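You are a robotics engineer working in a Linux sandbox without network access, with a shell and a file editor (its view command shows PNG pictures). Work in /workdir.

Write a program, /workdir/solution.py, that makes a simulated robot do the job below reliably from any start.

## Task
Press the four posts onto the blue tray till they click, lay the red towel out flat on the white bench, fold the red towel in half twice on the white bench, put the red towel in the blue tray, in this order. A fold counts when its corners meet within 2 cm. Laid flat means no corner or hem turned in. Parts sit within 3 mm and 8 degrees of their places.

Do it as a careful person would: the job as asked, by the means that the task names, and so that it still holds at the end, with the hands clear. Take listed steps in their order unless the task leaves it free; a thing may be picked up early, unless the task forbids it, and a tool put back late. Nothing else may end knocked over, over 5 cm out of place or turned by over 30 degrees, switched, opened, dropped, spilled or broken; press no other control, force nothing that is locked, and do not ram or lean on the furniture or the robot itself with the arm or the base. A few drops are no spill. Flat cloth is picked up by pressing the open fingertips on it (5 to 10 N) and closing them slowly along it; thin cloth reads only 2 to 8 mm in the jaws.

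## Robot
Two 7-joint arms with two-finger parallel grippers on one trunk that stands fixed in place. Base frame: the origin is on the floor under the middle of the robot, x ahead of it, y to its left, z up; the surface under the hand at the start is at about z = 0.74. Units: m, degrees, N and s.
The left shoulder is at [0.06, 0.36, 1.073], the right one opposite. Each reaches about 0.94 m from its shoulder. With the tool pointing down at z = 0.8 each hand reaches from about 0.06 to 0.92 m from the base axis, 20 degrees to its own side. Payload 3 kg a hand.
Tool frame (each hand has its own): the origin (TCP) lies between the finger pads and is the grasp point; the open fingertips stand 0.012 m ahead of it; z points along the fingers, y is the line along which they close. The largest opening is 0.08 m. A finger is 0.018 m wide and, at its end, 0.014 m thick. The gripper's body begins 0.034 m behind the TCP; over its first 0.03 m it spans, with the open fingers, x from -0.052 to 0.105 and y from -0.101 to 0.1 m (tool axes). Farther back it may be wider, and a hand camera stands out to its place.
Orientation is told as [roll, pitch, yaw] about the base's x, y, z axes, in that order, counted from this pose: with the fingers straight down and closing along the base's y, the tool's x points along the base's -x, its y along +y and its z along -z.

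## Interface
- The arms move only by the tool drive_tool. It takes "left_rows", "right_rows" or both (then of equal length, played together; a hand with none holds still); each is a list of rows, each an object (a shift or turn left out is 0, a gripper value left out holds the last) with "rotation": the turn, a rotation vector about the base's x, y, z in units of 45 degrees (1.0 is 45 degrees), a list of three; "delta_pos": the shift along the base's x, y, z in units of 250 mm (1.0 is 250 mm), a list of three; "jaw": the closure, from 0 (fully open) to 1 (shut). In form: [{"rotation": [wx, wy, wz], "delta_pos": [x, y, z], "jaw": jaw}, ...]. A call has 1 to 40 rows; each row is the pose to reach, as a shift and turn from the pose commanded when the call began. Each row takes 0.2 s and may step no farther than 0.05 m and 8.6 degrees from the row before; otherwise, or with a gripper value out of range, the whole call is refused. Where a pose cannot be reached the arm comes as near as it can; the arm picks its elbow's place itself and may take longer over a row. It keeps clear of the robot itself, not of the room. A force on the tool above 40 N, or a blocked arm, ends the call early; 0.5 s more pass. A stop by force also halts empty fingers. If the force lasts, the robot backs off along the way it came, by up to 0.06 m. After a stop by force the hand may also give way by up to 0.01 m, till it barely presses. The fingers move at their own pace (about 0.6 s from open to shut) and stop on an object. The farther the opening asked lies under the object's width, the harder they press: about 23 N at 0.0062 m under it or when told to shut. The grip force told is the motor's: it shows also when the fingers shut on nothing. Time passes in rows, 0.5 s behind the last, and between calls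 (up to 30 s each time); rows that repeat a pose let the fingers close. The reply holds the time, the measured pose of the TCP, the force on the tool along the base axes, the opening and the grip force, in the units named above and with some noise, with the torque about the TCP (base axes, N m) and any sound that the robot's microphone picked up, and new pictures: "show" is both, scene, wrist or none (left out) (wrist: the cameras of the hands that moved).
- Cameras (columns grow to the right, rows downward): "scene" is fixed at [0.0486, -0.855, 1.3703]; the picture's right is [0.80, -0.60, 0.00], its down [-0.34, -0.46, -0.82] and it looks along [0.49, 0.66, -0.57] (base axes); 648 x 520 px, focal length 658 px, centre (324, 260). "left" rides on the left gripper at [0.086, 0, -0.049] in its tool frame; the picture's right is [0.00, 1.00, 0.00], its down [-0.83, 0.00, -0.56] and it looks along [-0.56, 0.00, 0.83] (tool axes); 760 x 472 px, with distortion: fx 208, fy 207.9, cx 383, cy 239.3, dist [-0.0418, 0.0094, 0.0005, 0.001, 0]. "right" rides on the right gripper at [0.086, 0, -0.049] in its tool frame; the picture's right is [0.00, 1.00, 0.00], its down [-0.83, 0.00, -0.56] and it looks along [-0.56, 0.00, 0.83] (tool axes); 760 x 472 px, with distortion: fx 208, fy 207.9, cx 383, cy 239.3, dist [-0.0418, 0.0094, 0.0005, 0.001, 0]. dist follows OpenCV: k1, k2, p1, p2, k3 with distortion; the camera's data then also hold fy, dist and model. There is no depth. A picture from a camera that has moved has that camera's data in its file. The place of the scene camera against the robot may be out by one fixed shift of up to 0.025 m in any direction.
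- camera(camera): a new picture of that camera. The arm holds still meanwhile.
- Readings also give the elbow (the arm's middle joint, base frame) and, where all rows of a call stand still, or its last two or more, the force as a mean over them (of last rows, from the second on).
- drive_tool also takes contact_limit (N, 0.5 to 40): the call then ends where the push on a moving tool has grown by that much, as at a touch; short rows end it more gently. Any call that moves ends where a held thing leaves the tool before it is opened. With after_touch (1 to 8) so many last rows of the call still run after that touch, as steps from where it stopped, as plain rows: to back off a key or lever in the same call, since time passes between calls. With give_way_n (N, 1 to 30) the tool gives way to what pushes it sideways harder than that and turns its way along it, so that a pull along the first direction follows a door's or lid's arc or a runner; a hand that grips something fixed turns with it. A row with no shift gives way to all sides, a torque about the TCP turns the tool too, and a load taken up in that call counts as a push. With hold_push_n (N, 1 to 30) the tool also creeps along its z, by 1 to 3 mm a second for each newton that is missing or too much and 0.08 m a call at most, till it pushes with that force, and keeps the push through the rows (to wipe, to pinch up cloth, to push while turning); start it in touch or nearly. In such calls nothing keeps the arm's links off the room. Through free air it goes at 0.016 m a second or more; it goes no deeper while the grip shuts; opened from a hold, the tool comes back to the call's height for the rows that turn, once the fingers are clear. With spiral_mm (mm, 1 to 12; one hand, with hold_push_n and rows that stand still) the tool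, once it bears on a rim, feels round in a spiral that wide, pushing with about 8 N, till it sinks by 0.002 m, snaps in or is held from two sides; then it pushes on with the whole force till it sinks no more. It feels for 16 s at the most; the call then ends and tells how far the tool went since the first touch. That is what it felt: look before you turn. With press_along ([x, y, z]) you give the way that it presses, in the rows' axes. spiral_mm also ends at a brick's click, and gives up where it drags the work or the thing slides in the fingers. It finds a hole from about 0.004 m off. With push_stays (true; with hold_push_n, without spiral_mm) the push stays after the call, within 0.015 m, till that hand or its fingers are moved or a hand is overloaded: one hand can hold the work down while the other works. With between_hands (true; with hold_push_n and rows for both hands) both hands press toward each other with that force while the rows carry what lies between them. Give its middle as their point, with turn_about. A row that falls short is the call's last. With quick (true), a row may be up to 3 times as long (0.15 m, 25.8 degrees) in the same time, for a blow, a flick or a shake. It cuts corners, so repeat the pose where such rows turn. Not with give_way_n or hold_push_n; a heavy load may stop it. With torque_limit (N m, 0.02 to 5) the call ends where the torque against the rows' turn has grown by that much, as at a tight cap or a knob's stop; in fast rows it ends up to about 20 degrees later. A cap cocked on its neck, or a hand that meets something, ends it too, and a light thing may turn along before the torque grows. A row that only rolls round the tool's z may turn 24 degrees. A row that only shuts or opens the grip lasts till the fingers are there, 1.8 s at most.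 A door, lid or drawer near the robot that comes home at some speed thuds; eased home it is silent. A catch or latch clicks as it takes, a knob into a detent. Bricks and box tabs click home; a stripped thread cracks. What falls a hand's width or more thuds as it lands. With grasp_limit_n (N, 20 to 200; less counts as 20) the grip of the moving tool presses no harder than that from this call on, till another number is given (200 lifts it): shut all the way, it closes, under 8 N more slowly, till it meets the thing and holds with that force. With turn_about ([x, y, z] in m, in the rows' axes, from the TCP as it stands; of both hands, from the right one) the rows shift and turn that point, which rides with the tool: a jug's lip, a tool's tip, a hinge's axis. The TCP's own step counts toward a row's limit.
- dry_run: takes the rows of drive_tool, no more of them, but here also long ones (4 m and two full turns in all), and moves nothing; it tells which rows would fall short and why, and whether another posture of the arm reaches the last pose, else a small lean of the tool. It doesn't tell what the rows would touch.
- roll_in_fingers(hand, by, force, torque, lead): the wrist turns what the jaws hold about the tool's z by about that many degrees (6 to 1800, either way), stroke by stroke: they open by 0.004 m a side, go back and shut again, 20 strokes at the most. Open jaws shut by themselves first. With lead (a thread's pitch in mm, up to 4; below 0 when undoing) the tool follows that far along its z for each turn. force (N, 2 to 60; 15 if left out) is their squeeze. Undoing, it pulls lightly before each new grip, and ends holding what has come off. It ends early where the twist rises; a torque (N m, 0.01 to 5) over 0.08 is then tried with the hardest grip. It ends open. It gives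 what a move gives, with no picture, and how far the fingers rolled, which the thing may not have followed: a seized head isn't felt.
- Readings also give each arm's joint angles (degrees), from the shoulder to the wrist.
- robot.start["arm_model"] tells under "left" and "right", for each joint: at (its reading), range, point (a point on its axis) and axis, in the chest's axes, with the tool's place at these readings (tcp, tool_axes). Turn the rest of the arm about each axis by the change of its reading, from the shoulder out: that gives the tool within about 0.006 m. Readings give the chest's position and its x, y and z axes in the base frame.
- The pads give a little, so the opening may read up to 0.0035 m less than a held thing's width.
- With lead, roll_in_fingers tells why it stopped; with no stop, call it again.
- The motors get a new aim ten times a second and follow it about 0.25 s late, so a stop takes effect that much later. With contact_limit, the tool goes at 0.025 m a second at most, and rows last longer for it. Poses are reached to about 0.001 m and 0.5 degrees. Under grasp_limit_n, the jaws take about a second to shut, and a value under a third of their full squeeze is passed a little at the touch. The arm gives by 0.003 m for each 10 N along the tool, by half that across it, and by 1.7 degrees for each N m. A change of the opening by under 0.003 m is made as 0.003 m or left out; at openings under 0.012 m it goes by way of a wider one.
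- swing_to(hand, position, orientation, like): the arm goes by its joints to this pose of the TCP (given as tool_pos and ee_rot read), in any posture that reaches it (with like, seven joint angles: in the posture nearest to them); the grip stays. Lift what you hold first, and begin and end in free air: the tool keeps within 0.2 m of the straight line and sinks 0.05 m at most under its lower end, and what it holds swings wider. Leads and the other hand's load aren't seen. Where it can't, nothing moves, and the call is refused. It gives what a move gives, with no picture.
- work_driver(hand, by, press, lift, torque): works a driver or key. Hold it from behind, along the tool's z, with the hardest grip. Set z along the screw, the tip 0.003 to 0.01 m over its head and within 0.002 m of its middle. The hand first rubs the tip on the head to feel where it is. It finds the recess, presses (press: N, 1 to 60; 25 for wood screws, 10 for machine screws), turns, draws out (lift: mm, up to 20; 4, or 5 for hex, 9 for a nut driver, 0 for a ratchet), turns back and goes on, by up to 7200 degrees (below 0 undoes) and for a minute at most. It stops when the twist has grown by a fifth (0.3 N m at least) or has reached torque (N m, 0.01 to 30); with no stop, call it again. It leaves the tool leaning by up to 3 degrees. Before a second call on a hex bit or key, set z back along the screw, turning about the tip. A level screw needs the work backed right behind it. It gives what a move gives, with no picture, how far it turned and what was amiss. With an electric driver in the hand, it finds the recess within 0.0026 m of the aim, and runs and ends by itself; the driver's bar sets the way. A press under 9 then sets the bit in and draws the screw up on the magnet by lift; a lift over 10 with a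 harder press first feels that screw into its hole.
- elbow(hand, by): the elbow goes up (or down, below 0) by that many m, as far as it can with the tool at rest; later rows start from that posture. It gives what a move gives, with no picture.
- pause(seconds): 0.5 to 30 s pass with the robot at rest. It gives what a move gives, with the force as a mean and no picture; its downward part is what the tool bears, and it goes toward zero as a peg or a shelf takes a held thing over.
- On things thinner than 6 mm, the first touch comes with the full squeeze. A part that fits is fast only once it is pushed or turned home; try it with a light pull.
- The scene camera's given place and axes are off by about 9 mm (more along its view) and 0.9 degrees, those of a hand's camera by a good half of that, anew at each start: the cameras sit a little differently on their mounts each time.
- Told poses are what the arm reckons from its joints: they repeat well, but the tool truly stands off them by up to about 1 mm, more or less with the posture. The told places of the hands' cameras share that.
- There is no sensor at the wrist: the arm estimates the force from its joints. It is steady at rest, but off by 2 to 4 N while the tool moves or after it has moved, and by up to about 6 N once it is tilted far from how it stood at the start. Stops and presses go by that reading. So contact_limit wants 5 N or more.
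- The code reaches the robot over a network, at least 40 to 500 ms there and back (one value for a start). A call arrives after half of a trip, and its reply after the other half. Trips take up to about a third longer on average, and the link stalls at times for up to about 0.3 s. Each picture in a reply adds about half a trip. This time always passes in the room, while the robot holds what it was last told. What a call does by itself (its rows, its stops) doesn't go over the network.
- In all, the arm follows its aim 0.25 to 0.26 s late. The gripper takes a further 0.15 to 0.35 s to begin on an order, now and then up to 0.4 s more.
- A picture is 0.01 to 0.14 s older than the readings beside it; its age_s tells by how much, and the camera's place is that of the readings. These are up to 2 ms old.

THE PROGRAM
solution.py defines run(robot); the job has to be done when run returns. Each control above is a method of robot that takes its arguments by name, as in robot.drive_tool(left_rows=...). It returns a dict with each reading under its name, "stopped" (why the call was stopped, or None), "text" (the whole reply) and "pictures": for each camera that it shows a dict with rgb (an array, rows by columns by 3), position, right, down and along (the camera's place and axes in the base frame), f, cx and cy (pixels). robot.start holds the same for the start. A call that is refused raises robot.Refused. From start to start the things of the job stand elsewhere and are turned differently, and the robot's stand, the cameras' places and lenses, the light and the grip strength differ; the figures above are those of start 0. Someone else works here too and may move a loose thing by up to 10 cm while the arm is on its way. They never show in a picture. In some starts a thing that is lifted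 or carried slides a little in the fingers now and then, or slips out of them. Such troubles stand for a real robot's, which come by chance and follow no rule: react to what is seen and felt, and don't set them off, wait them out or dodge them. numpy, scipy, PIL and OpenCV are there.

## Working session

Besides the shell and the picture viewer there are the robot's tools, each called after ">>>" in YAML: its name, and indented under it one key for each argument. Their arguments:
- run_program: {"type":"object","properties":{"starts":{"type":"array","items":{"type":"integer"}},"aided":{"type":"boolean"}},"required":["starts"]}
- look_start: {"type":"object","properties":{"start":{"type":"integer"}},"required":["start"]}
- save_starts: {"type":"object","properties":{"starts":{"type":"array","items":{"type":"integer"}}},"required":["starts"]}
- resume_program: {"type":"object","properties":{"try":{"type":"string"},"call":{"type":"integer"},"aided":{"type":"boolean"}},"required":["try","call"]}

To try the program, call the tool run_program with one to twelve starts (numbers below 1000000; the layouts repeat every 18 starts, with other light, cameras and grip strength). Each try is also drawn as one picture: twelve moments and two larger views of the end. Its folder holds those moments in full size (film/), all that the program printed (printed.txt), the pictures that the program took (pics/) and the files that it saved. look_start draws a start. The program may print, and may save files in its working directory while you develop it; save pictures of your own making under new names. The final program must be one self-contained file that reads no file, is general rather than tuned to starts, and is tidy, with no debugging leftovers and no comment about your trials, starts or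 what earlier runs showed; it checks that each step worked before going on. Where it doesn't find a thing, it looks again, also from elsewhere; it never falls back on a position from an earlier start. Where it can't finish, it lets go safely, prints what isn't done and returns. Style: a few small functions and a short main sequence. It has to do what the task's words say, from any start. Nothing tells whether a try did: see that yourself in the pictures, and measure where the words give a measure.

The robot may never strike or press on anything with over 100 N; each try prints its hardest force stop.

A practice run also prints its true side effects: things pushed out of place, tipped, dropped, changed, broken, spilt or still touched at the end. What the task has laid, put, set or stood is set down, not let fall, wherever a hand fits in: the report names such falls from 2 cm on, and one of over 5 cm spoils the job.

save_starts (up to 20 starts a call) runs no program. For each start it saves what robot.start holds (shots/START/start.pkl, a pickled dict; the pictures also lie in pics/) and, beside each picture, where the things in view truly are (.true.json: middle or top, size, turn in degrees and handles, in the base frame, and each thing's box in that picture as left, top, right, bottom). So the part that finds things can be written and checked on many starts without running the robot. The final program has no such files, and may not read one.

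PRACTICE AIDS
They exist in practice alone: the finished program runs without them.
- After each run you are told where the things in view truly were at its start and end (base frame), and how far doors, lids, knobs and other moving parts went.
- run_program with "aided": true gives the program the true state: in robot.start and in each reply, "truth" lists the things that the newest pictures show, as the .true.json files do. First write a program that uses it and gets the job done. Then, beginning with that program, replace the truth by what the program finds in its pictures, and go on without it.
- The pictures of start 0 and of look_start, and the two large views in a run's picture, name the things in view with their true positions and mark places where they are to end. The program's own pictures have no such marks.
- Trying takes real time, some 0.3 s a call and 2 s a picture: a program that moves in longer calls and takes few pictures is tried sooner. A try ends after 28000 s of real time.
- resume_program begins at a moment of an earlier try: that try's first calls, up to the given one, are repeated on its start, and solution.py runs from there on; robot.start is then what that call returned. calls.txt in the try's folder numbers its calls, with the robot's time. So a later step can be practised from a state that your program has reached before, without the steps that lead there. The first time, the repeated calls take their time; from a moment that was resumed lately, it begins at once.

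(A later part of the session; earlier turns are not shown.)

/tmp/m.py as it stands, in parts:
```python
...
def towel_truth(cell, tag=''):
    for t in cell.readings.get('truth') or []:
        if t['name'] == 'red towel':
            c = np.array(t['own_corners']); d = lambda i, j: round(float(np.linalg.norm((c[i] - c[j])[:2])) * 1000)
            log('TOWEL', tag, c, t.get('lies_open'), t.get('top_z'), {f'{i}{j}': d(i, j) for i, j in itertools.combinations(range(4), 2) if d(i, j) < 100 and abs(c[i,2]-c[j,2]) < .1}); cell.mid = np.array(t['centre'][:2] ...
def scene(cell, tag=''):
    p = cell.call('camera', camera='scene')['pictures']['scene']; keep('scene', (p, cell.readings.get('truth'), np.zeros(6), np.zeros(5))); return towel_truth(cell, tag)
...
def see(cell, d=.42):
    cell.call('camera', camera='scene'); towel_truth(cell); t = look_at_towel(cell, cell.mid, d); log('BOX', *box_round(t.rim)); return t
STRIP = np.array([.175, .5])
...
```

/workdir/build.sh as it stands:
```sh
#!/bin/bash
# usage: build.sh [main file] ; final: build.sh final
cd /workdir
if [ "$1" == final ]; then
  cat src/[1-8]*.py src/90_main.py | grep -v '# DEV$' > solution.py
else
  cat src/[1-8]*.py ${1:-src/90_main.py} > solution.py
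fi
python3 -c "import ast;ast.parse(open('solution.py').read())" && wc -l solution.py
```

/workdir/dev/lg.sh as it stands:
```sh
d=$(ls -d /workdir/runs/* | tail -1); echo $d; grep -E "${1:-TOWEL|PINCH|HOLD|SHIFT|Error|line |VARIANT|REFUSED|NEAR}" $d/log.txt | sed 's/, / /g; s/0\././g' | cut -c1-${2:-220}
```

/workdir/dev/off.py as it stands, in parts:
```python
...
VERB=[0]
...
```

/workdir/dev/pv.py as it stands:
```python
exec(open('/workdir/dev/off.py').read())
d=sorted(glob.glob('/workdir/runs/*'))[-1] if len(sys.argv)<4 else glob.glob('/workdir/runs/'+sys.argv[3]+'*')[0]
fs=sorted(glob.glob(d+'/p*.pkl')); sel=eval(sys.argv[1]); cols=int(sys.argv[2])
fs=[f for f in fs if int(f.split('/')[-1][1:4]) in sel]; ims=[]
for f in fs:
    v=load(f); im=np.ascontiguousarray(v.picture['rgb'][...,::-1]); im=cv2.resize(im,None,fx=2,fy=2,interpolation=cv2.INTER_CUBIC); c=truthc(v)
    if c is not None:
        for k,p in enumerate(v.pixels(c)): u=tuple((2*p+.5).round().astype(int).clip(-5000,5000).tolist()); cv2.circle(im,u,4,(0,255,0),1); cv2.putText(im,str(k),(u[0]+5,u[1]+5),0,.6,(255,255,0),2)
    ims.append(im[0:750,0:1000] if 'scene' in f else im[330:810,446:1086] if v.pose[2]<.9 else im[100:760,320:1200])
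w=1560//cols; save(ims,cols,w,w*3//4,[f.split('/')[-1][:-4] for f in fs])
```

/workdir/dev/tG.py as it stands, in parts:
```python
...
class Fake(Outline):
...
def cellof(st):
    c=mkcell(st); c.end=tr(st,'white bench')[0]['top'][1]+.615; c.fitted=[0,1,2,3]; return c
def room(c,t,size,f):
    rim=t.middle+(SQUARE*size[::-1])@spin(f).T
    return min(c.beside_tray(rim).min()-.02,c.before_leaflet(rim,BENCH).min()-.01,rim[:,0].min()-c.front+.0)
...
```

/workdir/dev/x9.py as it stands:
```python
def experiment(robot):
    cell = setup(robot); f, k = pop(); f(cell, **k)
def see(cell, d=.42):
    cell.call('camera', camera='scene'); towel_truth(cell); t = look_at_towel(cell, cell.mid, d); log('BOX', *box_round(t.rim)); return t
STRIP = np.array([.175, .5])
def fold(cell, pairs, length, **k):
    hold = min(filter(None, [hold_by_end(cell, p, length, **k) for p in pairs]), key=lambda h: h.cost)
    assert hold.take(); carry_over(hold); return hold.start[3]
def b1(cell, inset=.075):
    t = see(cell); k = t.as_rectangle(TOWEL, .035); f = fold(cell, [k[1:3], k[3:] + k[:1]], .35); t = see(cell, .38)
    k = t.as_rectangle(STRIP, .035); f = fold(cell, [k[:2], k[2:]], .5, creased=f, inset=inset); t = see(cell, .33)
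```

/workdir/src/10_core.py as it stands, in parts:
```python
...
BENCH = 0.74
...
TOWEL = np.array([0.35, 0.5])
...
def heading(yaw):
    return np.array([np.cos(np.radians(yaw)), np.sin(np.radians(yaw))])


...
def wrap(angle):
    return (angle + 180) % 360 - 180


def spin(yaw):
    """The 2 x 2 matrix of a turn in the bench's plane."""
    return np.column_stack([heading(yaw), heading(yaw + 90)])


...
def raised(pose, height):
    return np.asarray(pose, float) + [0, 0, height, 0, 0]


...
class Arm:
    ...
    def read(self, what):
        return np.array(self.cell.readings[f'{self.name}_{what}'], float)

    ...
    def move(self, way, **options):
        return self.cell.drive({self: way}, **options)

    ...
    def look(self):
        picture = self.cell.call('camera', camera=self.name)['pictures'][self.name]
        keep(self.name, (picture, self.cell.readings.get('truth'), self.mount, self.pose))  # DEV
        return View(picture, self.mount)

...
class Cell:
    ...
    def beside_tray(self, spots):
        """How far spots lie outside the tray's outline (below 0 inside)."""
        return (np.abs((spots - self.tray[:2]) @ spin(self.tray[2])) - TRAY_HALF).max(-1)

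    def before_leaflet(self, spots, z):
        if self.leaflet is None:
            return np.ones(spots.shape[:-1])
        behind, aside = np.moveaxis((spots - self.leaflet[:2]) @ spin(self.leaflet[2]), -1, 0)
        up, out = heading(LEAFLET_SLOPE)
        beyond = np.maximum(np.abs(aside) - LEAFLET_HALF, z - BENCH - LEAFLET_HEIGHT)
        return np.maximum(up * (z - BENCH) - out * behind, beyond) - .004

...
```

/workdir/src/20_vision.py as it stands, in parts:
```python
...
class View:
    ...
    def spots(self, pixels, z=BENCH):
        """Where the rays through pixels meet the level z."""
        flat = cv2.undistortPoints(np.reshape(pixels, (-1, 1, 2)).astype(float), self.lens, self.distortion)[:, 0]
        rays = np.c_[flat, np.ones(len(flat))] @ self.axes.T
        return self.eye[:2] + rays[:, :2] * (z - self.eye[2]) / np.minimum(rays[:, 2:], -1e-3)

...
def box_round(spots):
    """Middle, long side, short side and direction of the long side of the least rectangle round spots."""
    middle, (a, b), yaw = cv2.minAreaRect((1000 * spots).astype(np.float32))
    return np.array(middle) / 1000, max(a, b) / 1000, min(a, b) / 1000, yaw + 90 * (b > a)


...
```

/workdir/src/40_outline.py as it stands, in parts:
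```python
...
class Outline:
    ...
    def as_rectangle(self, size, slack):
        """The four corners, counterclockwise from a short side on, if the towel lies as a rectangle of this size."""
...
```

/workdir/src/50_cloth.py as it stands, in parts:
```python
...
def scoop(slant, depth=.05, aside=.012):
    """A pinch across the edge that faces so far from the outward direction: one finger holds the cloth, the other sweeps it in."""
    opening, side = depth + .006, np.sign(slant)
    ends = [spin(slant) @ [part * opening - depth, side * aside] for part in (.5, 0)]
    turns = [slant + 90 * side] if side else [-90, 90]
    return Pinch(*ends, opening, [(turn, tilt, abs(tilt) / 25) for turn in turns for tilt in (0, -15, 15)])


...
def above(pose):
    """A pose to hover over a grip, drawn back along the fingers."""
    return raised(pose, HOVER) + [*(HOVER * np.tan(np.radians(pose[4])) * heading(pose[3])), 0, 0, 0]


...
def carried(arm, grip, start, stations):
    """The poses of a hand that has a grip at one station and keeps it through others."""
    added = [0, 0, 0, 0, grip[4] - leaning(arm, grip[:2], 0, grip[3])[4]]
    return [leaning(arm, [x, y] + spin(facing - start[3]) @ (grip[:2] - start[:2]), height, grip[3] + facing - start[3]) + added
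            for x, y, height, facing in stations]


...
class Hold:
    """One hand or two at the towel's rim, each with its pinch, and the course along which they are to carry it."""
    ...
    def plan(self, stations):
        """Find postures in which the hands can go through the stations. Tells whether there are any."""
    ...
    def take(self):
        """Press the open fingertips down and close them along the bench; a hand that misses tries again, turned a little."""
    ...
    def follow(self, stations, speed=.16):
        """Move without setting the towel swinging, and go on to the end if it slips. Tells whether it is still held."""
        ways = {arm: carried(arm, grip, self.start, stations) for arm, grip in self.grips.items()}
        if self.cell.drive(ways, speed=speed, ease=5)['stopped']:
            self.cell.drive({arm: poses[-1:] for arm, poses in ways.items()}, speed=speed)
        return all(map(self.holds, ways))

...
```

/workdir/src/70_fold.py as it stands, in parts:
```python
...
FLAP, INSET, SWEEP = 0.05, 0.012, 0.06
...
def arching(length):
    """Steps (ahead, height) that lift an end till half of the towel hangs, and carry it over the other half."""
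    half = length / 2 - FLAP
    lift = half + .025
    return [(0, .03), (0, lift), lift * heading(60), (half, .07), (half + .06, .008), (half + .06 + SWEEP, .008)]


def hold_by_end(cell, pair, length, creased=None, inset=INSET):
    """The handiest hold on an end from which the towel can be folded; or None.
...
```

View /workdir/v/a.png

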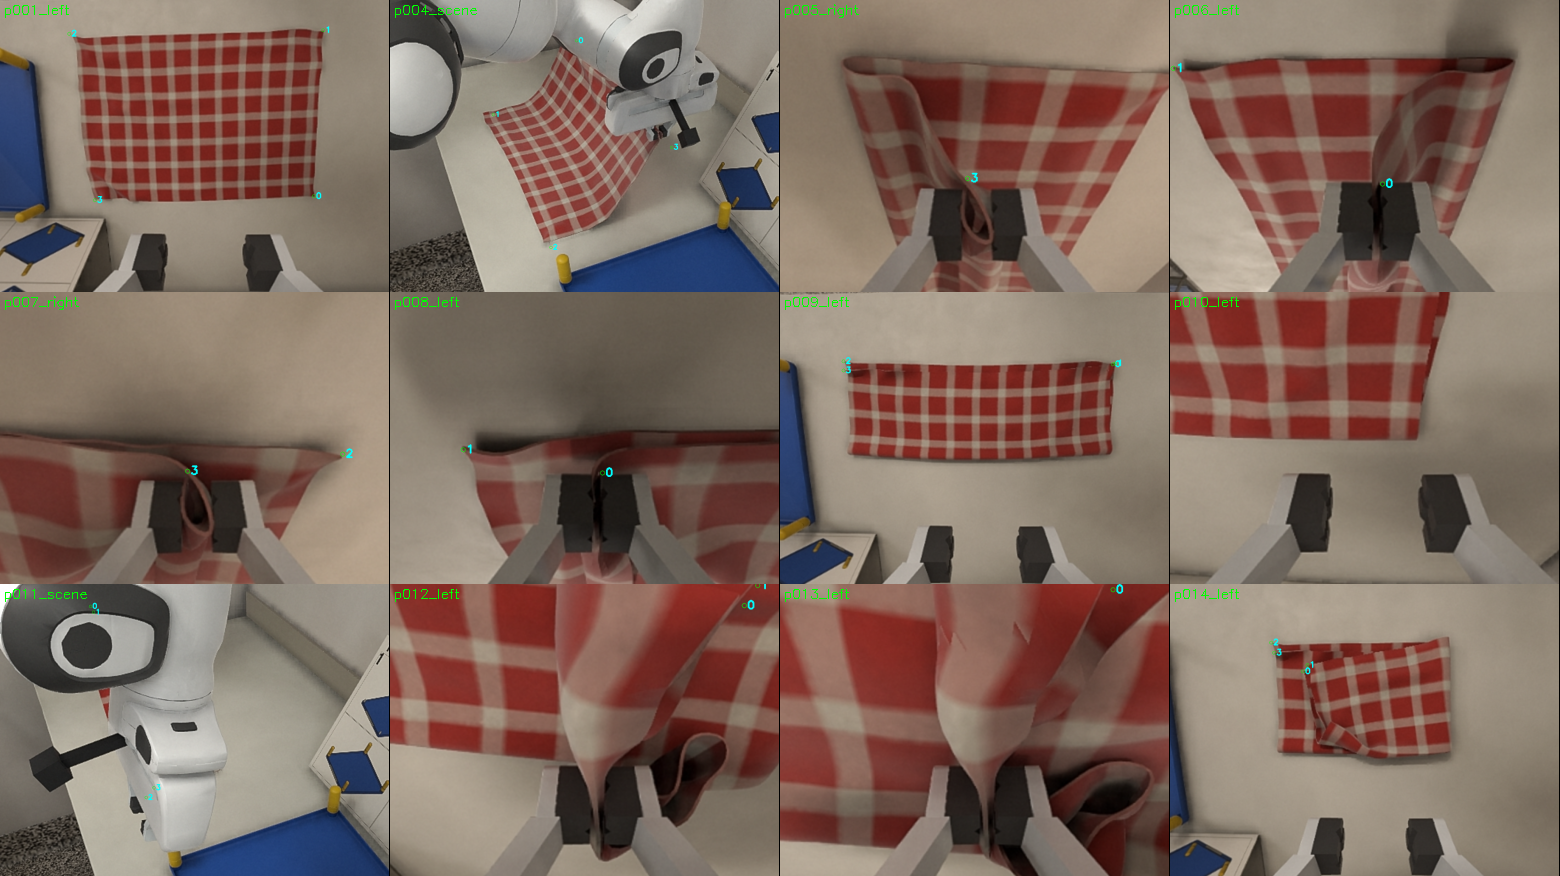

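```bash
cd /workdir; sed -i 's/return Pinch(\*ends, opening, \[(turn, tilt, abs(tilt) \/ 25) for turn in turns for tilt in (0, -15, 15)\])/return Pinch(*ends, opening, [(turn, tilt, abs(tilt) \/ 40) for turn in turns for tilt in (-10, 0, 10, 20, 30)])/' src/50_cloth.py; grep -n "tilt in" src/50_cloth.py
cat > dev/tI.py <<'E'
exec(open('/workdir/dev/tG.py').read().split("if __name__")[0])
size=np.array([.175,.5])
for st in map(int,sys.argv[1:]):
    c=cellof(st); t0=time.time(); print('layout',st,c.front,c.tray)
    for f in (-120,-105,-90,-75,-60,-45,-30,60,75,90,105,120,135):
        out=[]
        for x in c.front+np.array([.12,.18,.24,.3]):
            for y in c.tray[1]+np.array([.41,.49,.57]):
                t=Fake(np.array([x,y]),f,size)
                if room(c,t,size,f)<0: out.append('    x    '); continue
                h=hold_by_end(c,t.corners[:2],size[1]); out.append('%3.1f%3.0f%3.0f'%(h.cost,*[p[2][1,4] for p in h.plans.values()]) if h else '    .    ')
            out.append('|')
        print('%4d'%f,' '.join(out))
E
(python3 dev/tI.py 1 7 > /tmp/a.txt & python3 dev/tI.py 2 0 > /tmp/b.txt; wait); cat /tmp/a.txt /tmp/b.txt
```

```text
9:TOP_PINCH = Pinch((-.02, 0), (-.02, 0), .04, [(180 + skew, tilt, abs(skew) / 30 - tilt / 30) for skew in (0, 25, -25, 45, -45) for tilt in (0, -15)])
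17:    return Pinch(*ends, opening, [(turn, tilt, abs(tilt) / 40) for turn in turns for tilt in (-10, 0, 10, 20, 30)])
layout 1 0.3549999999999999 [ 0.63  -0.227 88.   ]
-120     x         x         x     |     x         x         x     |     .         .         .     |     .         .         .     |
-105     x         x         x     |     x         .         .     |     .         .         .     |     .         .         .     |
 -90     .         .         .     |     .         .         .     |     .         .         .     |     .         .         .     |
 -75     x         x         x     |     x         .         .     |     x         .         .     |     x         .         .     |
 -60     x         x         x     |     x         x         x     |     .         .         .     |     x         .         .     |
 -45     x         x         x     |     x         x         x     |     .     1.5-20  0 1.0-32 -0 |     x         .         .     |
 -30     x         x         x     |     x         x         x     |     x         x         x     |     x         .         .     |
  60     x         x         x     |     x         x         x     |     .         .         .     |     .         .         .     |
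  75     x         x         x     |     x         .         .     |     .         .         .     |     .         .         .     |
  90     .         .         .     |     .         .         .     |     .         .         .     |     .         .         .     |
 105     x         x         x     |     x         .         .     |     x         .         .     |     x         .         .     |
 120     x         x         x     |     x         x         x     |     .     1.3-10-32     .     |     x         .         .     |
 135     x         x         x     |     x         x         x     | 2.7-10-21 0.8  0-32 1.5  0-32 |     x     1.0-10-32     .     |
layout 7 0.455 [  0.714  -0.243 -88.   ]
-120     x         x         x     |     x         x         x     |     .         .         .     |     .         .         .     |
-105     x         x         x     |     .         .         .     |     .         .         .     |     x         .         .     |
 -90     .         .         .     |     .         .         .     |     .         .         .     |     .         .         .     |
 -75     x         x         x     |     .         .         .     |     .         .         .     |     x         x         .     |
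 -60     x         x         x     |     x         x         x     |     .         .         .     |     x         x         .     |
 -45     x         x         x     |     x         x         x     |     x         .         .     |     x         x         .     |
 -30     x         x         x     |     x         x         x     |     x         x         x     |     x         x         .     |
  60     x         x         x     |     x         x         x     |     .         .         .     |     .         .         .     |
  75     x         x         x     |     .         .         .     |     .         .         .     |     x         .         .     |
  90     .         .         .     |     .         .         .     |     .         .         .     |     .         .         .     |
 105     x         x         x     |     .         .         .     |     .         .         .     |     x         x         .     |
 120     x         x         x     |     x         x         x     |     .         .         .     |     x         x         .     |
 135     x         x         x     |     x         x         x     |     x     1.3-10-32     .     |     x         x         .     |
layout 2 0.25499999999999995 [ 0.485  0.024 91.   ]
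-120     x         x         x     |     x         x         x     |     .         .         .     |     .         .         .     |
-105     x         x         x     |     .         .         .     |     .         .         .     |     x         .         .     |
 -90     .         .         .     |     .         .         .     |     .         .         .     |     .         .         .     |
 -75     x         x         x     |     .         .         .     |     .         .         .     |     x         .         .     |
 -60     x         x         x     |     x         x         x     |     .         .         .     |     x         x         .     |
 -45     x         x         x     |     x         x         x     |     x         x         .     |     x         x         .     |
 -30     x         x         x     |     x         x         x     |     x         x         x     |     x         x         x     |
  60     x         x         x     |     x         x         x     |     .         .         .     |     .         .         .     |
  75     x         x         x     |     .         .         .     |     .         .         .     |     x         .         .     |
  90     .         .         .     |     .         .         .     |     .         .         .     |     .         .         .     |
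 105     x         x         x     |     .         .         .     |     .         .         .     |     x         .         .     |
 120     x         x         x     |     x         x         x     |     .         .         .     |     x         x         .     |
 135     x         x         x     |     x         x         x     |     x         x         .     |     x         x         .     |
layout 0 0.25499999999999995 [  0.511  -0.421 -81.   ]
-120     x         x         x     |     x         x         x     |     .     3.5-10-10     .     |     .         .         .     |
-105     x         x         x     |     .         .         .     |     x         .         .     |     x         .         .     |
 -90     .         .         .     |     .         .         .     |     .         .         .     |     x         .         .     |
 -75     x         x         x     |     .     5.5-10 -9     .     |     .         .         .     |     x         x         .     |
 -60     x         x         x     |     x         x         x     |     x     3.6-10 -3     .     |     x         x         .     |
 -45     x         x         x     |     x         x         x     |     x     3.0-10 -6 2.2-10 -8 |     x         x         .     |
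 -30     x         x         x     |     x         x         x     |     x         x         x     |     x         x         .     |
  60     x         x         x     |     x         x         x     |     .         .         .     |     .         .         .     |
  75     x         x         x     |     .         .         .     |     x         .         .     |     x         .         .     |
  90     .         .         .     |     .         .         .     |     .         .         .     |     x         .         .     |
 105     x         x         x     |     .         .         .     |     .         .         .     |     x         x         .     |
 120     x         x         x     |     x         x         x     |     x         .         .     |     x         x         .     |
 135     x         x         x     |     x         x         x     |     x         .         .     |     x         x         .     |
```

```bash
cd /workdir; sed -i 's/for tilt in (-10, 0, 10, 20, 30)\]/for tilt in (0, -12, 12, -24)]/' src/50_cloth.py
(python3 dev/tI.py 1 7 > /tmp/a.txt & python3 dev/tI.py 2 0 > /tmp/b.txt; wait); cat /tmp/a.txt /tmp/b.txt | grep -E 'layout|[0-9]\.[0-9]'
cat > /tmp/t.py <<'E'
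exec(open('/workdir/dev/tG.py').read().split("if __name__")[0])
size=np.array([.175,.5]); c=cellof(1); VERB[0]=1
for f,x,y in ((-90,.12,.41),(-60,.24,.41),(120,.24,.41)):
    t=Fake(np.array([c.front+x,c.tray[1]+y]),f,size); hold_by_end(c,t.corners[:2],.5)
E
python3 /tmp/t.py | cut -c1-250
```

```text
layout 1 0.3549999999999999 [ 0.63  -0.227 88.   ]
 -90 2.7-12-24     .         .     | 3.9-24-24     .         .     |     .         .         .     |     .         .         .     |
 -75     x         x         x     |     x         .         .     |     x     1.6-12-16     .     |     x         .         .     |
 -60     x         x         x     |     x         x         x     | 3.5-24  2 2.5-20-13     .     |     x         .         .     |
 -45     x         x         x     |     x         x         x     |     .     1.2-20-14 0.8-22 -2 |     x         .     1.9-34  7 |
 120     x         x         x     |     x         x         x     | 1.1-24-33 1.7-24-22     .     |     x         .         .     |
 135     x         x         x     |     x         x         x     | 0.6-24-11 0.3-12-22 1.3  0-34 |     x     1.1-12-22     .     |
layout 7 0.455 [  0.714  -0.243 -88.   ]
 -90 1.6-12-16     .         .     |     .         .         .     |     .         .         .     |     .         .         .     |
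 135     x         x         x     |     x         x         x     |     x     1.7-12-34     .     |     x         x         .     |
layout 2 0.25499999999999995 [ 0.485  0.024 91.   ]
layout 0 0.25499999999999995 [  0.511  -0.421 -81.   ]
-120     x         x         x     |     x         x         x     | 1.7-12-24 2.5-12-24     .     | 2.9-12-12     .         .     |
-105     x         x         x     | 3.4  0-24 4.8  0-24     .     |     x     4.9-12-23     .     |     x         .     4.4-24-12 |
 -90     .         .         .     | 5.5-12-24     .     3.1-12-24 | 4.6-12-24 3.4-12-18 1.6-12-24 |     x         .     1.8-12-18 |
 -75     x         x         x     |     .         .     1.8-12-24 |     .     2.1-12-16 1.6-12-23 |     x         x     4.0-12-14 |
 -60     x         x         x     |     x         x         x     |     x     3.1-12-17 1.4-12-21 |     x         x     1.6-12-14 |
 -45     x         x         x     |     x         x         x     |     x     2.1-12-20 1.1-12-22 |     x         x     1.6-24 -5 |
 -30     x         x         x     |     x         x         x     |     x         x         x     |     x         x     5.2-10-21 |
  60     x         x         x     |     x         x         x     | 2.6 -3-12     .         .     |     .         .         .     |
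  90     .         .         .     |     .     3.4-24-15     .     | 3.8-24-12 2.5-24-18     .     |     x     2.3-24-23     .     |
 105     x         x         x     |     .         .         .     | 2.5-24-12 1.7-24-13     .     |     x         x     1.8-24-30 |
 120     x         x         x     |     x         x         x     |     x     1.4-24-12 1.5-24-17 |     x         x     1.0-24-23 |
 135     x         x         x     |     x         x         x     |     x     2.0-24-12 1.7-24-12 |     x         x     1.0-24-12 |
plan right 60 46 32 32 0.07656679696168656 q [ 29.  11.  15. 141.  -6.  29.  49.]
plan left 60 48 46 46 0.00711009842201793 q [  23.   29.   15.  112.  -11.   41. -135.]
HOLD ['right', 'left'] [  0.475  -0.017   0.    -90.   ] [  0.475   0.303   0.008 -90.   ] [2.0311 0.6535]
plan left 60 46 12 12 1.0697174671052936 q [ 39.  18.   5. 126.  10.  45.  37.]
plan right 60 48 24 24 0.6020333075373483 q [  39.   25.   -4.  117.    3.   38. -147.]
TOO NEAR (np.float64(-0.13), 11, 24, np.float64(1.1), np.float64(0.6), [0.0, 12.0], [-180.0, 0.0]) (np.float64(-0.12), 21, 24, np.float64(2.8), np.float64(1.3), [0.0, 12.0], [-180.0, 0.0])
HOLD ['left', 'right'] [  0.475  -0.017   0.    -90.   ] [  0.475   0.303   0.008 -90.   ] None
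plan right 60 52 52 52 0.0 q [ 37.  34.  -7. 102.   6.  45.  -3.]
plan left 60 48 48 48 0.0 q [  35.   47.  -10.   82.   -7.   45. -117.]
HOLD ['right', 'left'] [  0.695    0.0098   0.     -60.    ] [  0.535    0.2869   0.008  -60.    ] [2.0836 1.4348]
plan left 60 47 37 37 0.3 q [29. 43.  2. 85.  9. 57. 56.]
plan right 60 28 6 6 1.1058597257045861 q [  27.   40.    2.  106.  -13.   -0. -169.]
TOO NEAR (np.float64(-0.119), 6, 24, np.float64(0.3), np.float64(1.1), [30.0, 10.0], [-150.0, 34.0]) (np.float64(-0.119), 6, 24, np.float64(1.1), np.float64(1.6), [30.0, 10.0], [-150.0, 34.0])
HOLD ['left', 'right'] [  0.695    0.0098   0.     -60.    ] [  0.535    0.2869   0.008  -60.    ] None
plan right 60 15 0 0 inf q [  61.   72.   -5.   39.   -8.   50. -145.]
HOLD ['right', 'left'] [   0.495     0.3562    0.     -240.    ] [   0.655     0.0791    0.008  -240.    ] None
plan left 60 47 46 46 0.0 q [  11.   13.  -14.  137.    6.   30. -158.]
plan right 60 41 31 31 0.0 q [ 67.  41.  -4.  96. -20.  28.  51.]
HOLD ['left', 'right'] [   0.495     0.3562    0.     -240.    ] [   0.655     0.0791    0.008  -240.    ] [0.7539 0.3582]
```

```bash
cd /workdir; grep -n "camera" runs/055_start1/calls.txt | tail -14; cat >> dev/x9.py <<'E'
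def b2(cell, inset=.05, lift=.225, gap=.008, depth=.05, arm='left', facing=90, creased=0):
    t = see(cell, .38); k = t.as_rectangle(STRIP, .035); yaw = box_round(t.rim)[3]; facing += wrap(2 * (yaw - facing)) / 2; arm = getattr(cell, arm)
    pair = max((k[:2], k[2:]), key=lambda p: p[0].tip @ heading(facing))
    (corner, slant), = [(c, s) for c, s in zip(pair, (45, -45)) if heading(facing - s) @ heading(creased) > 0]
    hold = Hold(cell, {arm: (corner._replace(outward=facing - slant), scoop(slant, depth, inset))}, facing); half = .25 - depth
    S = np.array([(*(hold.start[:2] - a * heading(facing)), h, facing) for a, h in [(0, .03), (0, lift), lift * heading(60), (half, .09), (half + .06, gap), (half + .12, gap)]])
    assert hold.plan(S) and hold.take()
    c0 = towel_truth(cell, 'taken'); low = np.argsort(c0[:, :2] @ heading(facing))[:2]; hold.follow(S[:2], .14); arm.look(); scene(cell, 'up'); hold.follow(S[2:3], .14); arm.look(); hold.follow(S[3:4], .14); arm.look(); c = scene(cell, 'near')
    moved = (c[low, :2] - c0[low, :2]).mean(0); along = (c[low, :2].mean(0) - S[4, :2]) @ heading(facing) + depth - .005
    end = carried(arm, hold.grips[arm], hold.start, [S[4] + [*(spin(facing) @ [along, moved @ heading(facing + 90)]), 0, 0]])[0]; back = np.array([*heading(facing), 0, 0, 0])
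    arm.move([raised(end + .01 * back, .04), end], speed=.1, ease=3); arm.look(); scene(cell, 'down')
    arm.move([end, end, end - SWEEP * back], speed=.06, opening=.03); arm.move([raised(arm.pose, .035), above(arm.pose)], speed=.12); see(cell, .3)
E
echo "b2, {}" > dev/queue; cat dev/x_base.py dev/x9.py > /tmp/m.py; ./build.sh /tmp/m.py
```

```text
168:168 334.8 s camera
174:174 345.6 s camera
176:176 348.5 s camera
177:177 348.8 s camera
179:179 351.5 s camera
180:180 351.7 s camera
183:183 355.9 s camera
186:186 361.9 s camera
188:188 364.8 s camera
194:194 376.7 s camera
196:196 380.6 s camera
198:198 383.1 s camera
201:201 387.2 s camera
203:203 389.4 s camera
1369 solution.py
```

>>> resume_program:
  try: "055_start1"
  call: 186
  aided: true

```text
start 1: the program ran to its end; ended at 398 s after 25 calls; force stops 0; side effects: none; picture: runs/056_start1/film.png
truly, at the start (base frame, m): blue tray middle [0.63, -0.227, 0.755], turned 88.0 degrees; yellow post middle [0.491, 0.0, 0.75], turned -133.0 degrees; yellow post middle [0.749, 0.073, 0.75], turned 139.0 degrees; yellow post middle [0.622, 0.064, 0.75], turned -41.0 degrees; yellow post middle [0.4, -0.058, 0.75], turned 81.0 degrees; red towel middle [0.621, 0.287, 0.761], its own corners [[0.538, 0.173, 0.741], [0.605, 0.211, 0.742], [0.756, 0.262, 0.741], [0.588, 0.446, 0.741]], 24% lying open; white bench top [0.693, 0.17, 0.74], turned 90.0 degrees; towel tray top [0.63, -0.227, 0.745], turned 88.0 degrees; leaflet middle [0.914, -0.182, 0.873], turned -89.0 degrees
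truly, at the end (base frame, m): blue tray middle [0.631, -0.226, 0.755], turned 88.0 degrees; yellow post middle [0.782, -0.344, 0.784], turned -139.0 degrees; yellow post middle [0.474, -0.336, 0.784], turned 48.0 degrees; yellow post middle [0.48, -0.108, 0.784], turned 119.0 degrees; yellow post middle [0.788, -0.116, 0.784], turned 138.0 degrees; red towel middle [0.576, 0.244, 0.745], its own corners [[0.483, 0.137, 0.754], [0.571, 0.245, 0.748], [0.477, 0.113, 0.746], [0.49, 0.12, 0.752]], 26% lying open; white bench top [0.693, 0.17, 0.74], turned 90.0 degrees; towel tray top [0.631, -0.226, 0.745], turned 88.0 degrees
```

```bash
cd /workdir; bash dev/lg.sh 'TOWEL|PINCH|HOLD|BELOW|Error|line |SLID|BOX|AIM'; python3 dev/pv.py 'range(1,11)' 4
```

```text
/workdir/runs/056_start1
 114 TOWEL  [[.478 .499 .749] [.475 .506 .745] [.471 .001 .746] [.491 .008 .758]] .5 .758 {'01': 8 '23': 21}
 117 TOWEL seen [[.478 .499 .749] [.475 .506 .745] [.471 .001 .746] [.491 .008 .758]] .5 .758 {'01': 8 '23': 21}
 117 BOX [.5637 .2545] .5295 .1871 9.1929
 117 HOLD ['left'] [.5937 .4709 .0 9.1929] [.5948 .1509 .008 9.1929] [.5529]
 127 AIM left 0 [.0011 -.0045] .0047
 151 PINCH ['left'] [.0061]
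 151 TOWEL taken [[.491 .505 .754] [.488 .511 .748] [.473 .002 .746] [.493 .01 .758]] .49 .768 {'01': 7 '23': 22}
 174 TOWEL up [[.563 .532 .932] [.587 .513 .907] [.476 .114 .746] [.497 .121 .758]] .37 .988 {'01': 31 '23': 22}
 208 TOWEL near [[.535 .331 .804] [.574 .32 .767] [.476 .114 .746] [.497 .121 .758]] .29 .851 {'01': 41 '23': 22}
 227 TOWEL down [[.488 .167 .779] [.57 .245 .748] [.477 .113 .747] [.496 .121 .759]] .26 .779 {'02': 55 '03': 47 '23': 21}
 242 TOWEL  [[.483 .137 .754] [.571 .245 .748] [.477 .113 .746] [.49 .12 .752]] .26 .768 {'02': 25 '03': 18 '23': 15}
 249 TOWEL seen [[.483 .137 .754] [.571 .245 .748] [.477 .113 .746] [.49 .12 .752]] .26 .768 {'02': 25 '03': 18 '23': 15}
 249 BOX [.5714 .2394] .2727 .1893 87.3057
```

View /workdir/v/a.png

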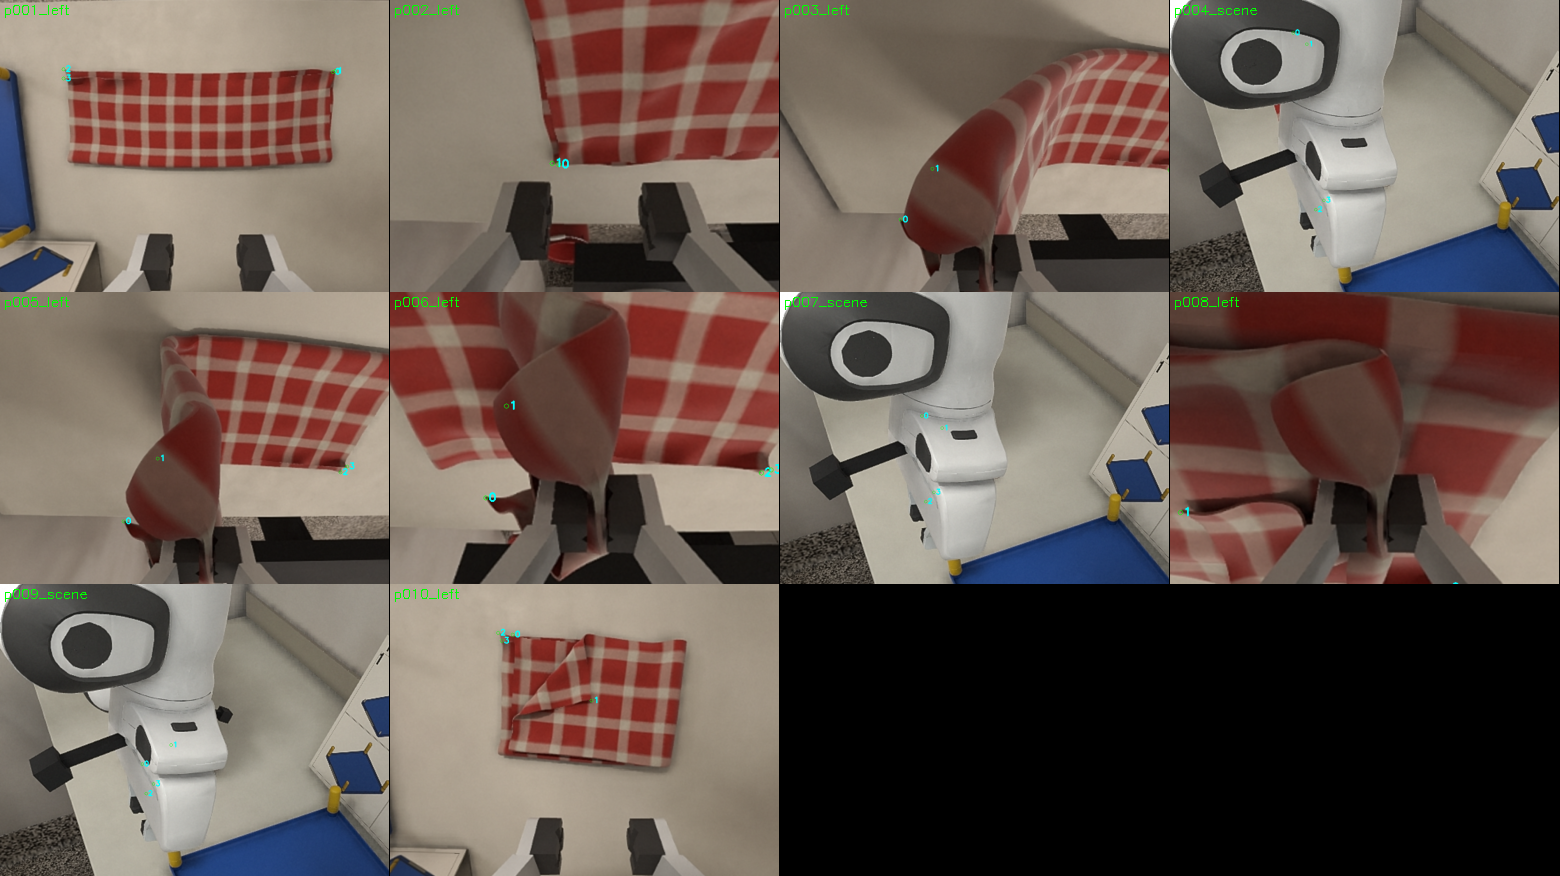

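```bash
cd /workdir; cat > dev/tJ.py <<'E'
exec(open('/workdir/dev/tG.py').read().split("if __name__")[0])
def best(c,t,size,f,insets,pulls):
    pair=t.corners[:2]
    for inset in insets:
      places=[(k._replace(outward=f-s),scoop(s,FLAP,inset)) for k,s in zip(pair,(45,-45))]; places.sort(key=lambda p:p[0].tip@heading(50))
      for pull in pulls:
        h=Hold(c,dict(zip((c.right,c.left),places)),f); A=arching(size[1])
        S=np.array([(*(h.start[:2]-(a-pull*(i>0))*heading(f)),z,f) for i,(a,z) in enumerate(A)])
        crease=h.start[:2]+(pull-.05)*heading(f)+np.outer([-.5,0,.5],size[0]*heading(f+90))
        if min(c.beside_tray(crease).min()-.02,c.before_leaflet(crease,BENCH).min()-.01,crease[:,0].min()-c.front)<0: continue
        if max(np.linalg.norm(S[:,:2]+h.spots[a]-h.start[:2]-a.shoulder,axis=1).max() for a in h.spots)>.87: continue
        if h.plan(S): return '%3.1f%s%d'%(h.cost,' i'[inset>.02],pull*20+.1)
    return '  .  '
mode=sys.argv[1]
size,fs,xs,ys,insets={'A':(TOWEL,(-90,-80,-70,90,100,110),(.19,.22,.26),(.41,.45,.49,.53),(.012,.045)),'B':(np.array([.175,.5]),(-90,-75,-60,-45,105,120,135,150),(.11,.16,.21,.26),(.37,.43,.49,.55),(.012,))}[mode]
for st in map(int,sys.argv[2:]):
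    c=cellof(st); print('layout',st,c.front,c.tray)
    for f in fs:
        out=[]
        for x in c.front+np.array(xs):
            for y in c.tray[1]+np.array(ys):
                t=Fake(np.array([x,y]),f,size); c.front-=.02; r=room(c,t,size,f); c.front+=.02
                out.append('  x  ' if r<0 else best(c,t,size,f,insets,(0,.05,.1)))
            out.append('|')
        print('%4d'%f,' '.join(out),flush=True)
E
time (python3 dev/tJ.py A 2 7 4 11 12 0 5 > /tmp/a.txt & python3 dev/tJ.py B 2 7 4 11 12 5 > /tmp/b.txt; wait); cat /tmp/a.txt /tmp/b.txt | grep -E 'layout|[0-9]\.[0-9]'
```

```text
layout 2 0.25499999999999995 [ 0.485  0.024 91.   ]
layout 7 0.455 [  0.714  -0.243 -88.   ]
 -90 1.4 0 0.9 0 0.6 1 1.9 1 |   .     .   1.6 1   .   |   .     .     .     .   |
 -80   x     x     x     x   |   x     .     .   1.2 1 |   x     x     x     x   |
 100   x     x     x     x   |   x   1.6 0   .     .   |   x     x     x     x   |
layout 4 0.305 [  0.602  -0.193 177.   ]
 -90   x   3.9 0 3.4 1 2.8i2 |   x   2.0 1 1.1 2 2.1 2 |   x   2.1i1 2.4 1 1.9 2 |
 -80   x     x     x     x   |   x   2.4 0 1.5 1 2.8 1 |   x     x     x   2.2 1 |
 -70   x     x     x     x   |   x     x     x     x   |   x     x   2.5i0 2.0 2 |
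layout 11 0.40499999999999997 [   0.684   -0.304 -178.   ]
 -90   x   0.9 0 0.7 0 1.4 0 |   x   4.8i0 0.8 0 1.8 0 |   x     .     .   1.8 0 |
 -80   x     x     x     x   |   x   3.5 0 1.1 0 0.7 0 |   x     x     x     x   |
  90   x   3.1 0   .     .   |   x     .     .     .   |   x     .     .     .   |
 100   x     x     x     x   |   x   0.7 0 1.7 0   .   |   x     x     x     x   |
layout 12 0.3549999999999999 [ 0.601 -0.223 99.   ]
 -90   x   1.7 0 1.6 1 1.3 2 |   x   2.0 0 0.8 1 1.1 2 |   x     x     x     x   |
 -80   x     x     x     x   |   x     x     x   1.1 1 |   x     x     x   2.6 1 |
 -70   x     x     x     x   |   x     x     x     x   |   x     x     .   2.4 0 |
 110   x     x     x     x   |   x     x     x     x   |   x     x   2.8 0   .   |
layout 0 0.25499999999999995 [  0.511  -0.421 -81.   ]
 -90   x     .   3.7 0 2.4 0 |   x     .   2.5i0 1.9 0 |   x     .   2.9 0 1.4 0 |
 -80   x     x     x     x   |   .   3.1i0 2.5 0 1.2 0 |   x     x     x     x   |
 -70   x     x     x     x   |   x     x     x     x   |   x     x     x   2.1i0 |
  90   x   2.9 0 2.5 0   .   |   x   2.2 0 1.8 0 3.0 0 |   x   2.1 0 1.6 0 2.0 0 |
 100   x     x     x     x   | 2.1 0 1.1 0 1.4 0 2.1 0 |   x     x     x     x   |
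 110   x     x     x     x   |   x     x     x     x   |   x     x     x   0.2 0 |
layout 5 0.25499999999999995 [ 0.454 -0.268 75.   ]
 -90   x   2.1 0 3.7 0 2.9 1 |   x   2.3 1 2.9 0 2.4 1 |   x   2.2i0 3.0 0 1.5 1 |
 -80   x     x     x     x   |   x     x   1.8 0 1.4 1 |   x     x     x   1.4 1 |
 -70   x     x     x     x   |   x     x     x     x   |   x     x   1.8i0 2.8 0 |
layout 2 0.25499999999999995 [ 0.485  0.024 91.   ]
layout 7 0.455 [  0.714  -0.243 -88.   ]
 -90   x   1.7 0 1.3 1 1.6 2 |   x     .     .     .   |   x     .     .     .   |   x     .     .     .   |
 105   x     x     x     x   |   x   1.7 0   .     .   |   x     .     .     .   |   x     .     .     .   |
 120   x     x     x     x   |   x     x     x     x   |   x   2.2 0 1.4 0   .   |   x     x     .     .   |
 135   x     x     x     x   |   x     x     x     x   |   x     x     x     x   |   x     x   2.2 0   .   |
layout 4 0.305 [  0.602  -0.193 177.   ]
 -90   x     x     .     .   |   x     x     .     .   |   x     x   1.9 2   .   |   x     x   1.3 2   .   |
 -75   x     x     x     x   |   x     x   1.2 2   .   |   x     x   2.6 1 2.8 2 |   x     x   2.8 0 1.3 2 |
 -60   x     x     x     x   |   x     x     x     x   |   x     x   2.0 0 0.9 1 |   x     x   2.6 0 1.5 1 |
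 -45   x     x     x     x   |   x     x     x     x   |   x     x     x     x   |   x     x   1.0 0 0.5 0 |
 135   x     x     x     x   |   x     x     x     x   |   x     x     x     x   |   x     x   0.8 0   .   |
 150   x     x     x     x   |   x     x     x     x   |   x     x     x     x   |   x     x   0.9 0 1.0 0 |
layout 11 0.40499999999999997 [   0.684   -0.304 -178.   ]
 -90   x     x   1.6 0 1.8 1 |   x     x   1.7 0 1.3 1 |   x     x     .     .   |   x     x     .     .   |
 -75   x     x     x     x   |   x     x   1.8 0 2.1 0 |   x     x     .     .   |   x     x     .     .   |
 -60   x     x     x     x   |   x     x     x     x   |   x     x     .   1.9 0 |   x     x     x     x   |
 105   x     x     x     x   |   x     x   2.8 0   .   |   x     x   1.7 0   .   |   x     x     .     .   |
 120   x     x     x     x   |   x     x     x     x   |   x     x   1.3 0 0.8 0 |   x     x     x     x   |
 135   x     x     x     x   |   x     x     x     x   |   x     x     x     x   |   x     x     x   1.0 0 |
layout 12 0.3549999999999999 [ 0.601 -0.223 99.   ]
 -90   x   4.4 0 2.8 2   .   |   x   2.3 0 2.6 1 3.4 2 |   x   2.0 0 1.9 1 2.2 2 |   x     .     .     .   |
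 -75   x     x     x     x   |   x   1.2 0 1.3 1 1.6 2 |   x   1.5 0 2.4 0 1.9 1 |   x     .     .     .   |
 -60   x     x     x     x   |   x     x     x     x   |   x   1.6 0 2.0 0 1.4 0 |   x     x     .   1.5 0 |
 -45   x     x     x     x   |   x     x     x     x   |   x     x     x     x   |   x     x   1.5 0 1.2 0 |
 105   x     x     x     x   |   x     .     .     .   |   x   2.9 0   .     .   |   x     .     .     .   |
 120   x     x     x     x   |   x     x     x     x   |   x   2.0 0 2.0 0   .   |   x     x   1.2 0   .   |
 135   x     x     x     x   |   x     x     x     x   |   x     x     x     x   |   x     x   0.4 0 0.8 0 |
 150   x     x     x     x   |   x     x     x     x   |   x     x     x     x   |   x     x   0.3 0 0.6 0 |
layout 5 0.25499999999999995 [ 0.454 -0.268 75.   ]
 -90   x     x     .     .   |   x     x   2.6 2   .   |   x   2.9 0 2.6 1 3.2 2 |   x   1.6 0 3.1 0 3.9 1 |
 -75   x     x     x     x   |   x     x   2.0 1 1.5 2 |   x   1.8 0 2.6 0 1.0 2 |   x     .   2.4 0 2.7 1 |
 -60   x     x     x     x   |   x     x     x     x   |   x   2.1 0 2.1 0 1.2 1 |   x     x   3.4 0 1.9 0 |
 -45   x     x     x     x   |   x     x     x     x   |   x     x     x     x   |   x     x   0.9 0 0.7 0 |
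 105   x     x     x     x   |   x     x     .     .   |   x     .     .     .   |   x   2.9 0   .     .   |
 120   x     x     x     x   |   x     x     x     x   |   x   3.7 0   .     .   |   x     x   3.8 0   .   |
 135   x     x     x     x   |   x     x     x     x   |   x     x     x     x   |   x     x   2.9 0   .   |
 150   x     x     x     x   |   x     x     x     x   |   x     x     x     x   |   x     x   2.2 0 2.8 0 |
real	1m52.529s
user	2m41.518s
sys	0m3.015s
```

```bash
cd /workdir; python3 dev/seq.py 5 runs/046_start0 runs/046_start3 runs/046_start4 runs/046_start5 runs/046_start6; cp v/a.png v/b.png;  python3 dev/seq.py 5 runs/046_start8 runs/046_start12 runs/046_start13 runs/046_start14 runs/046_start17
```

```text
(no output)
```

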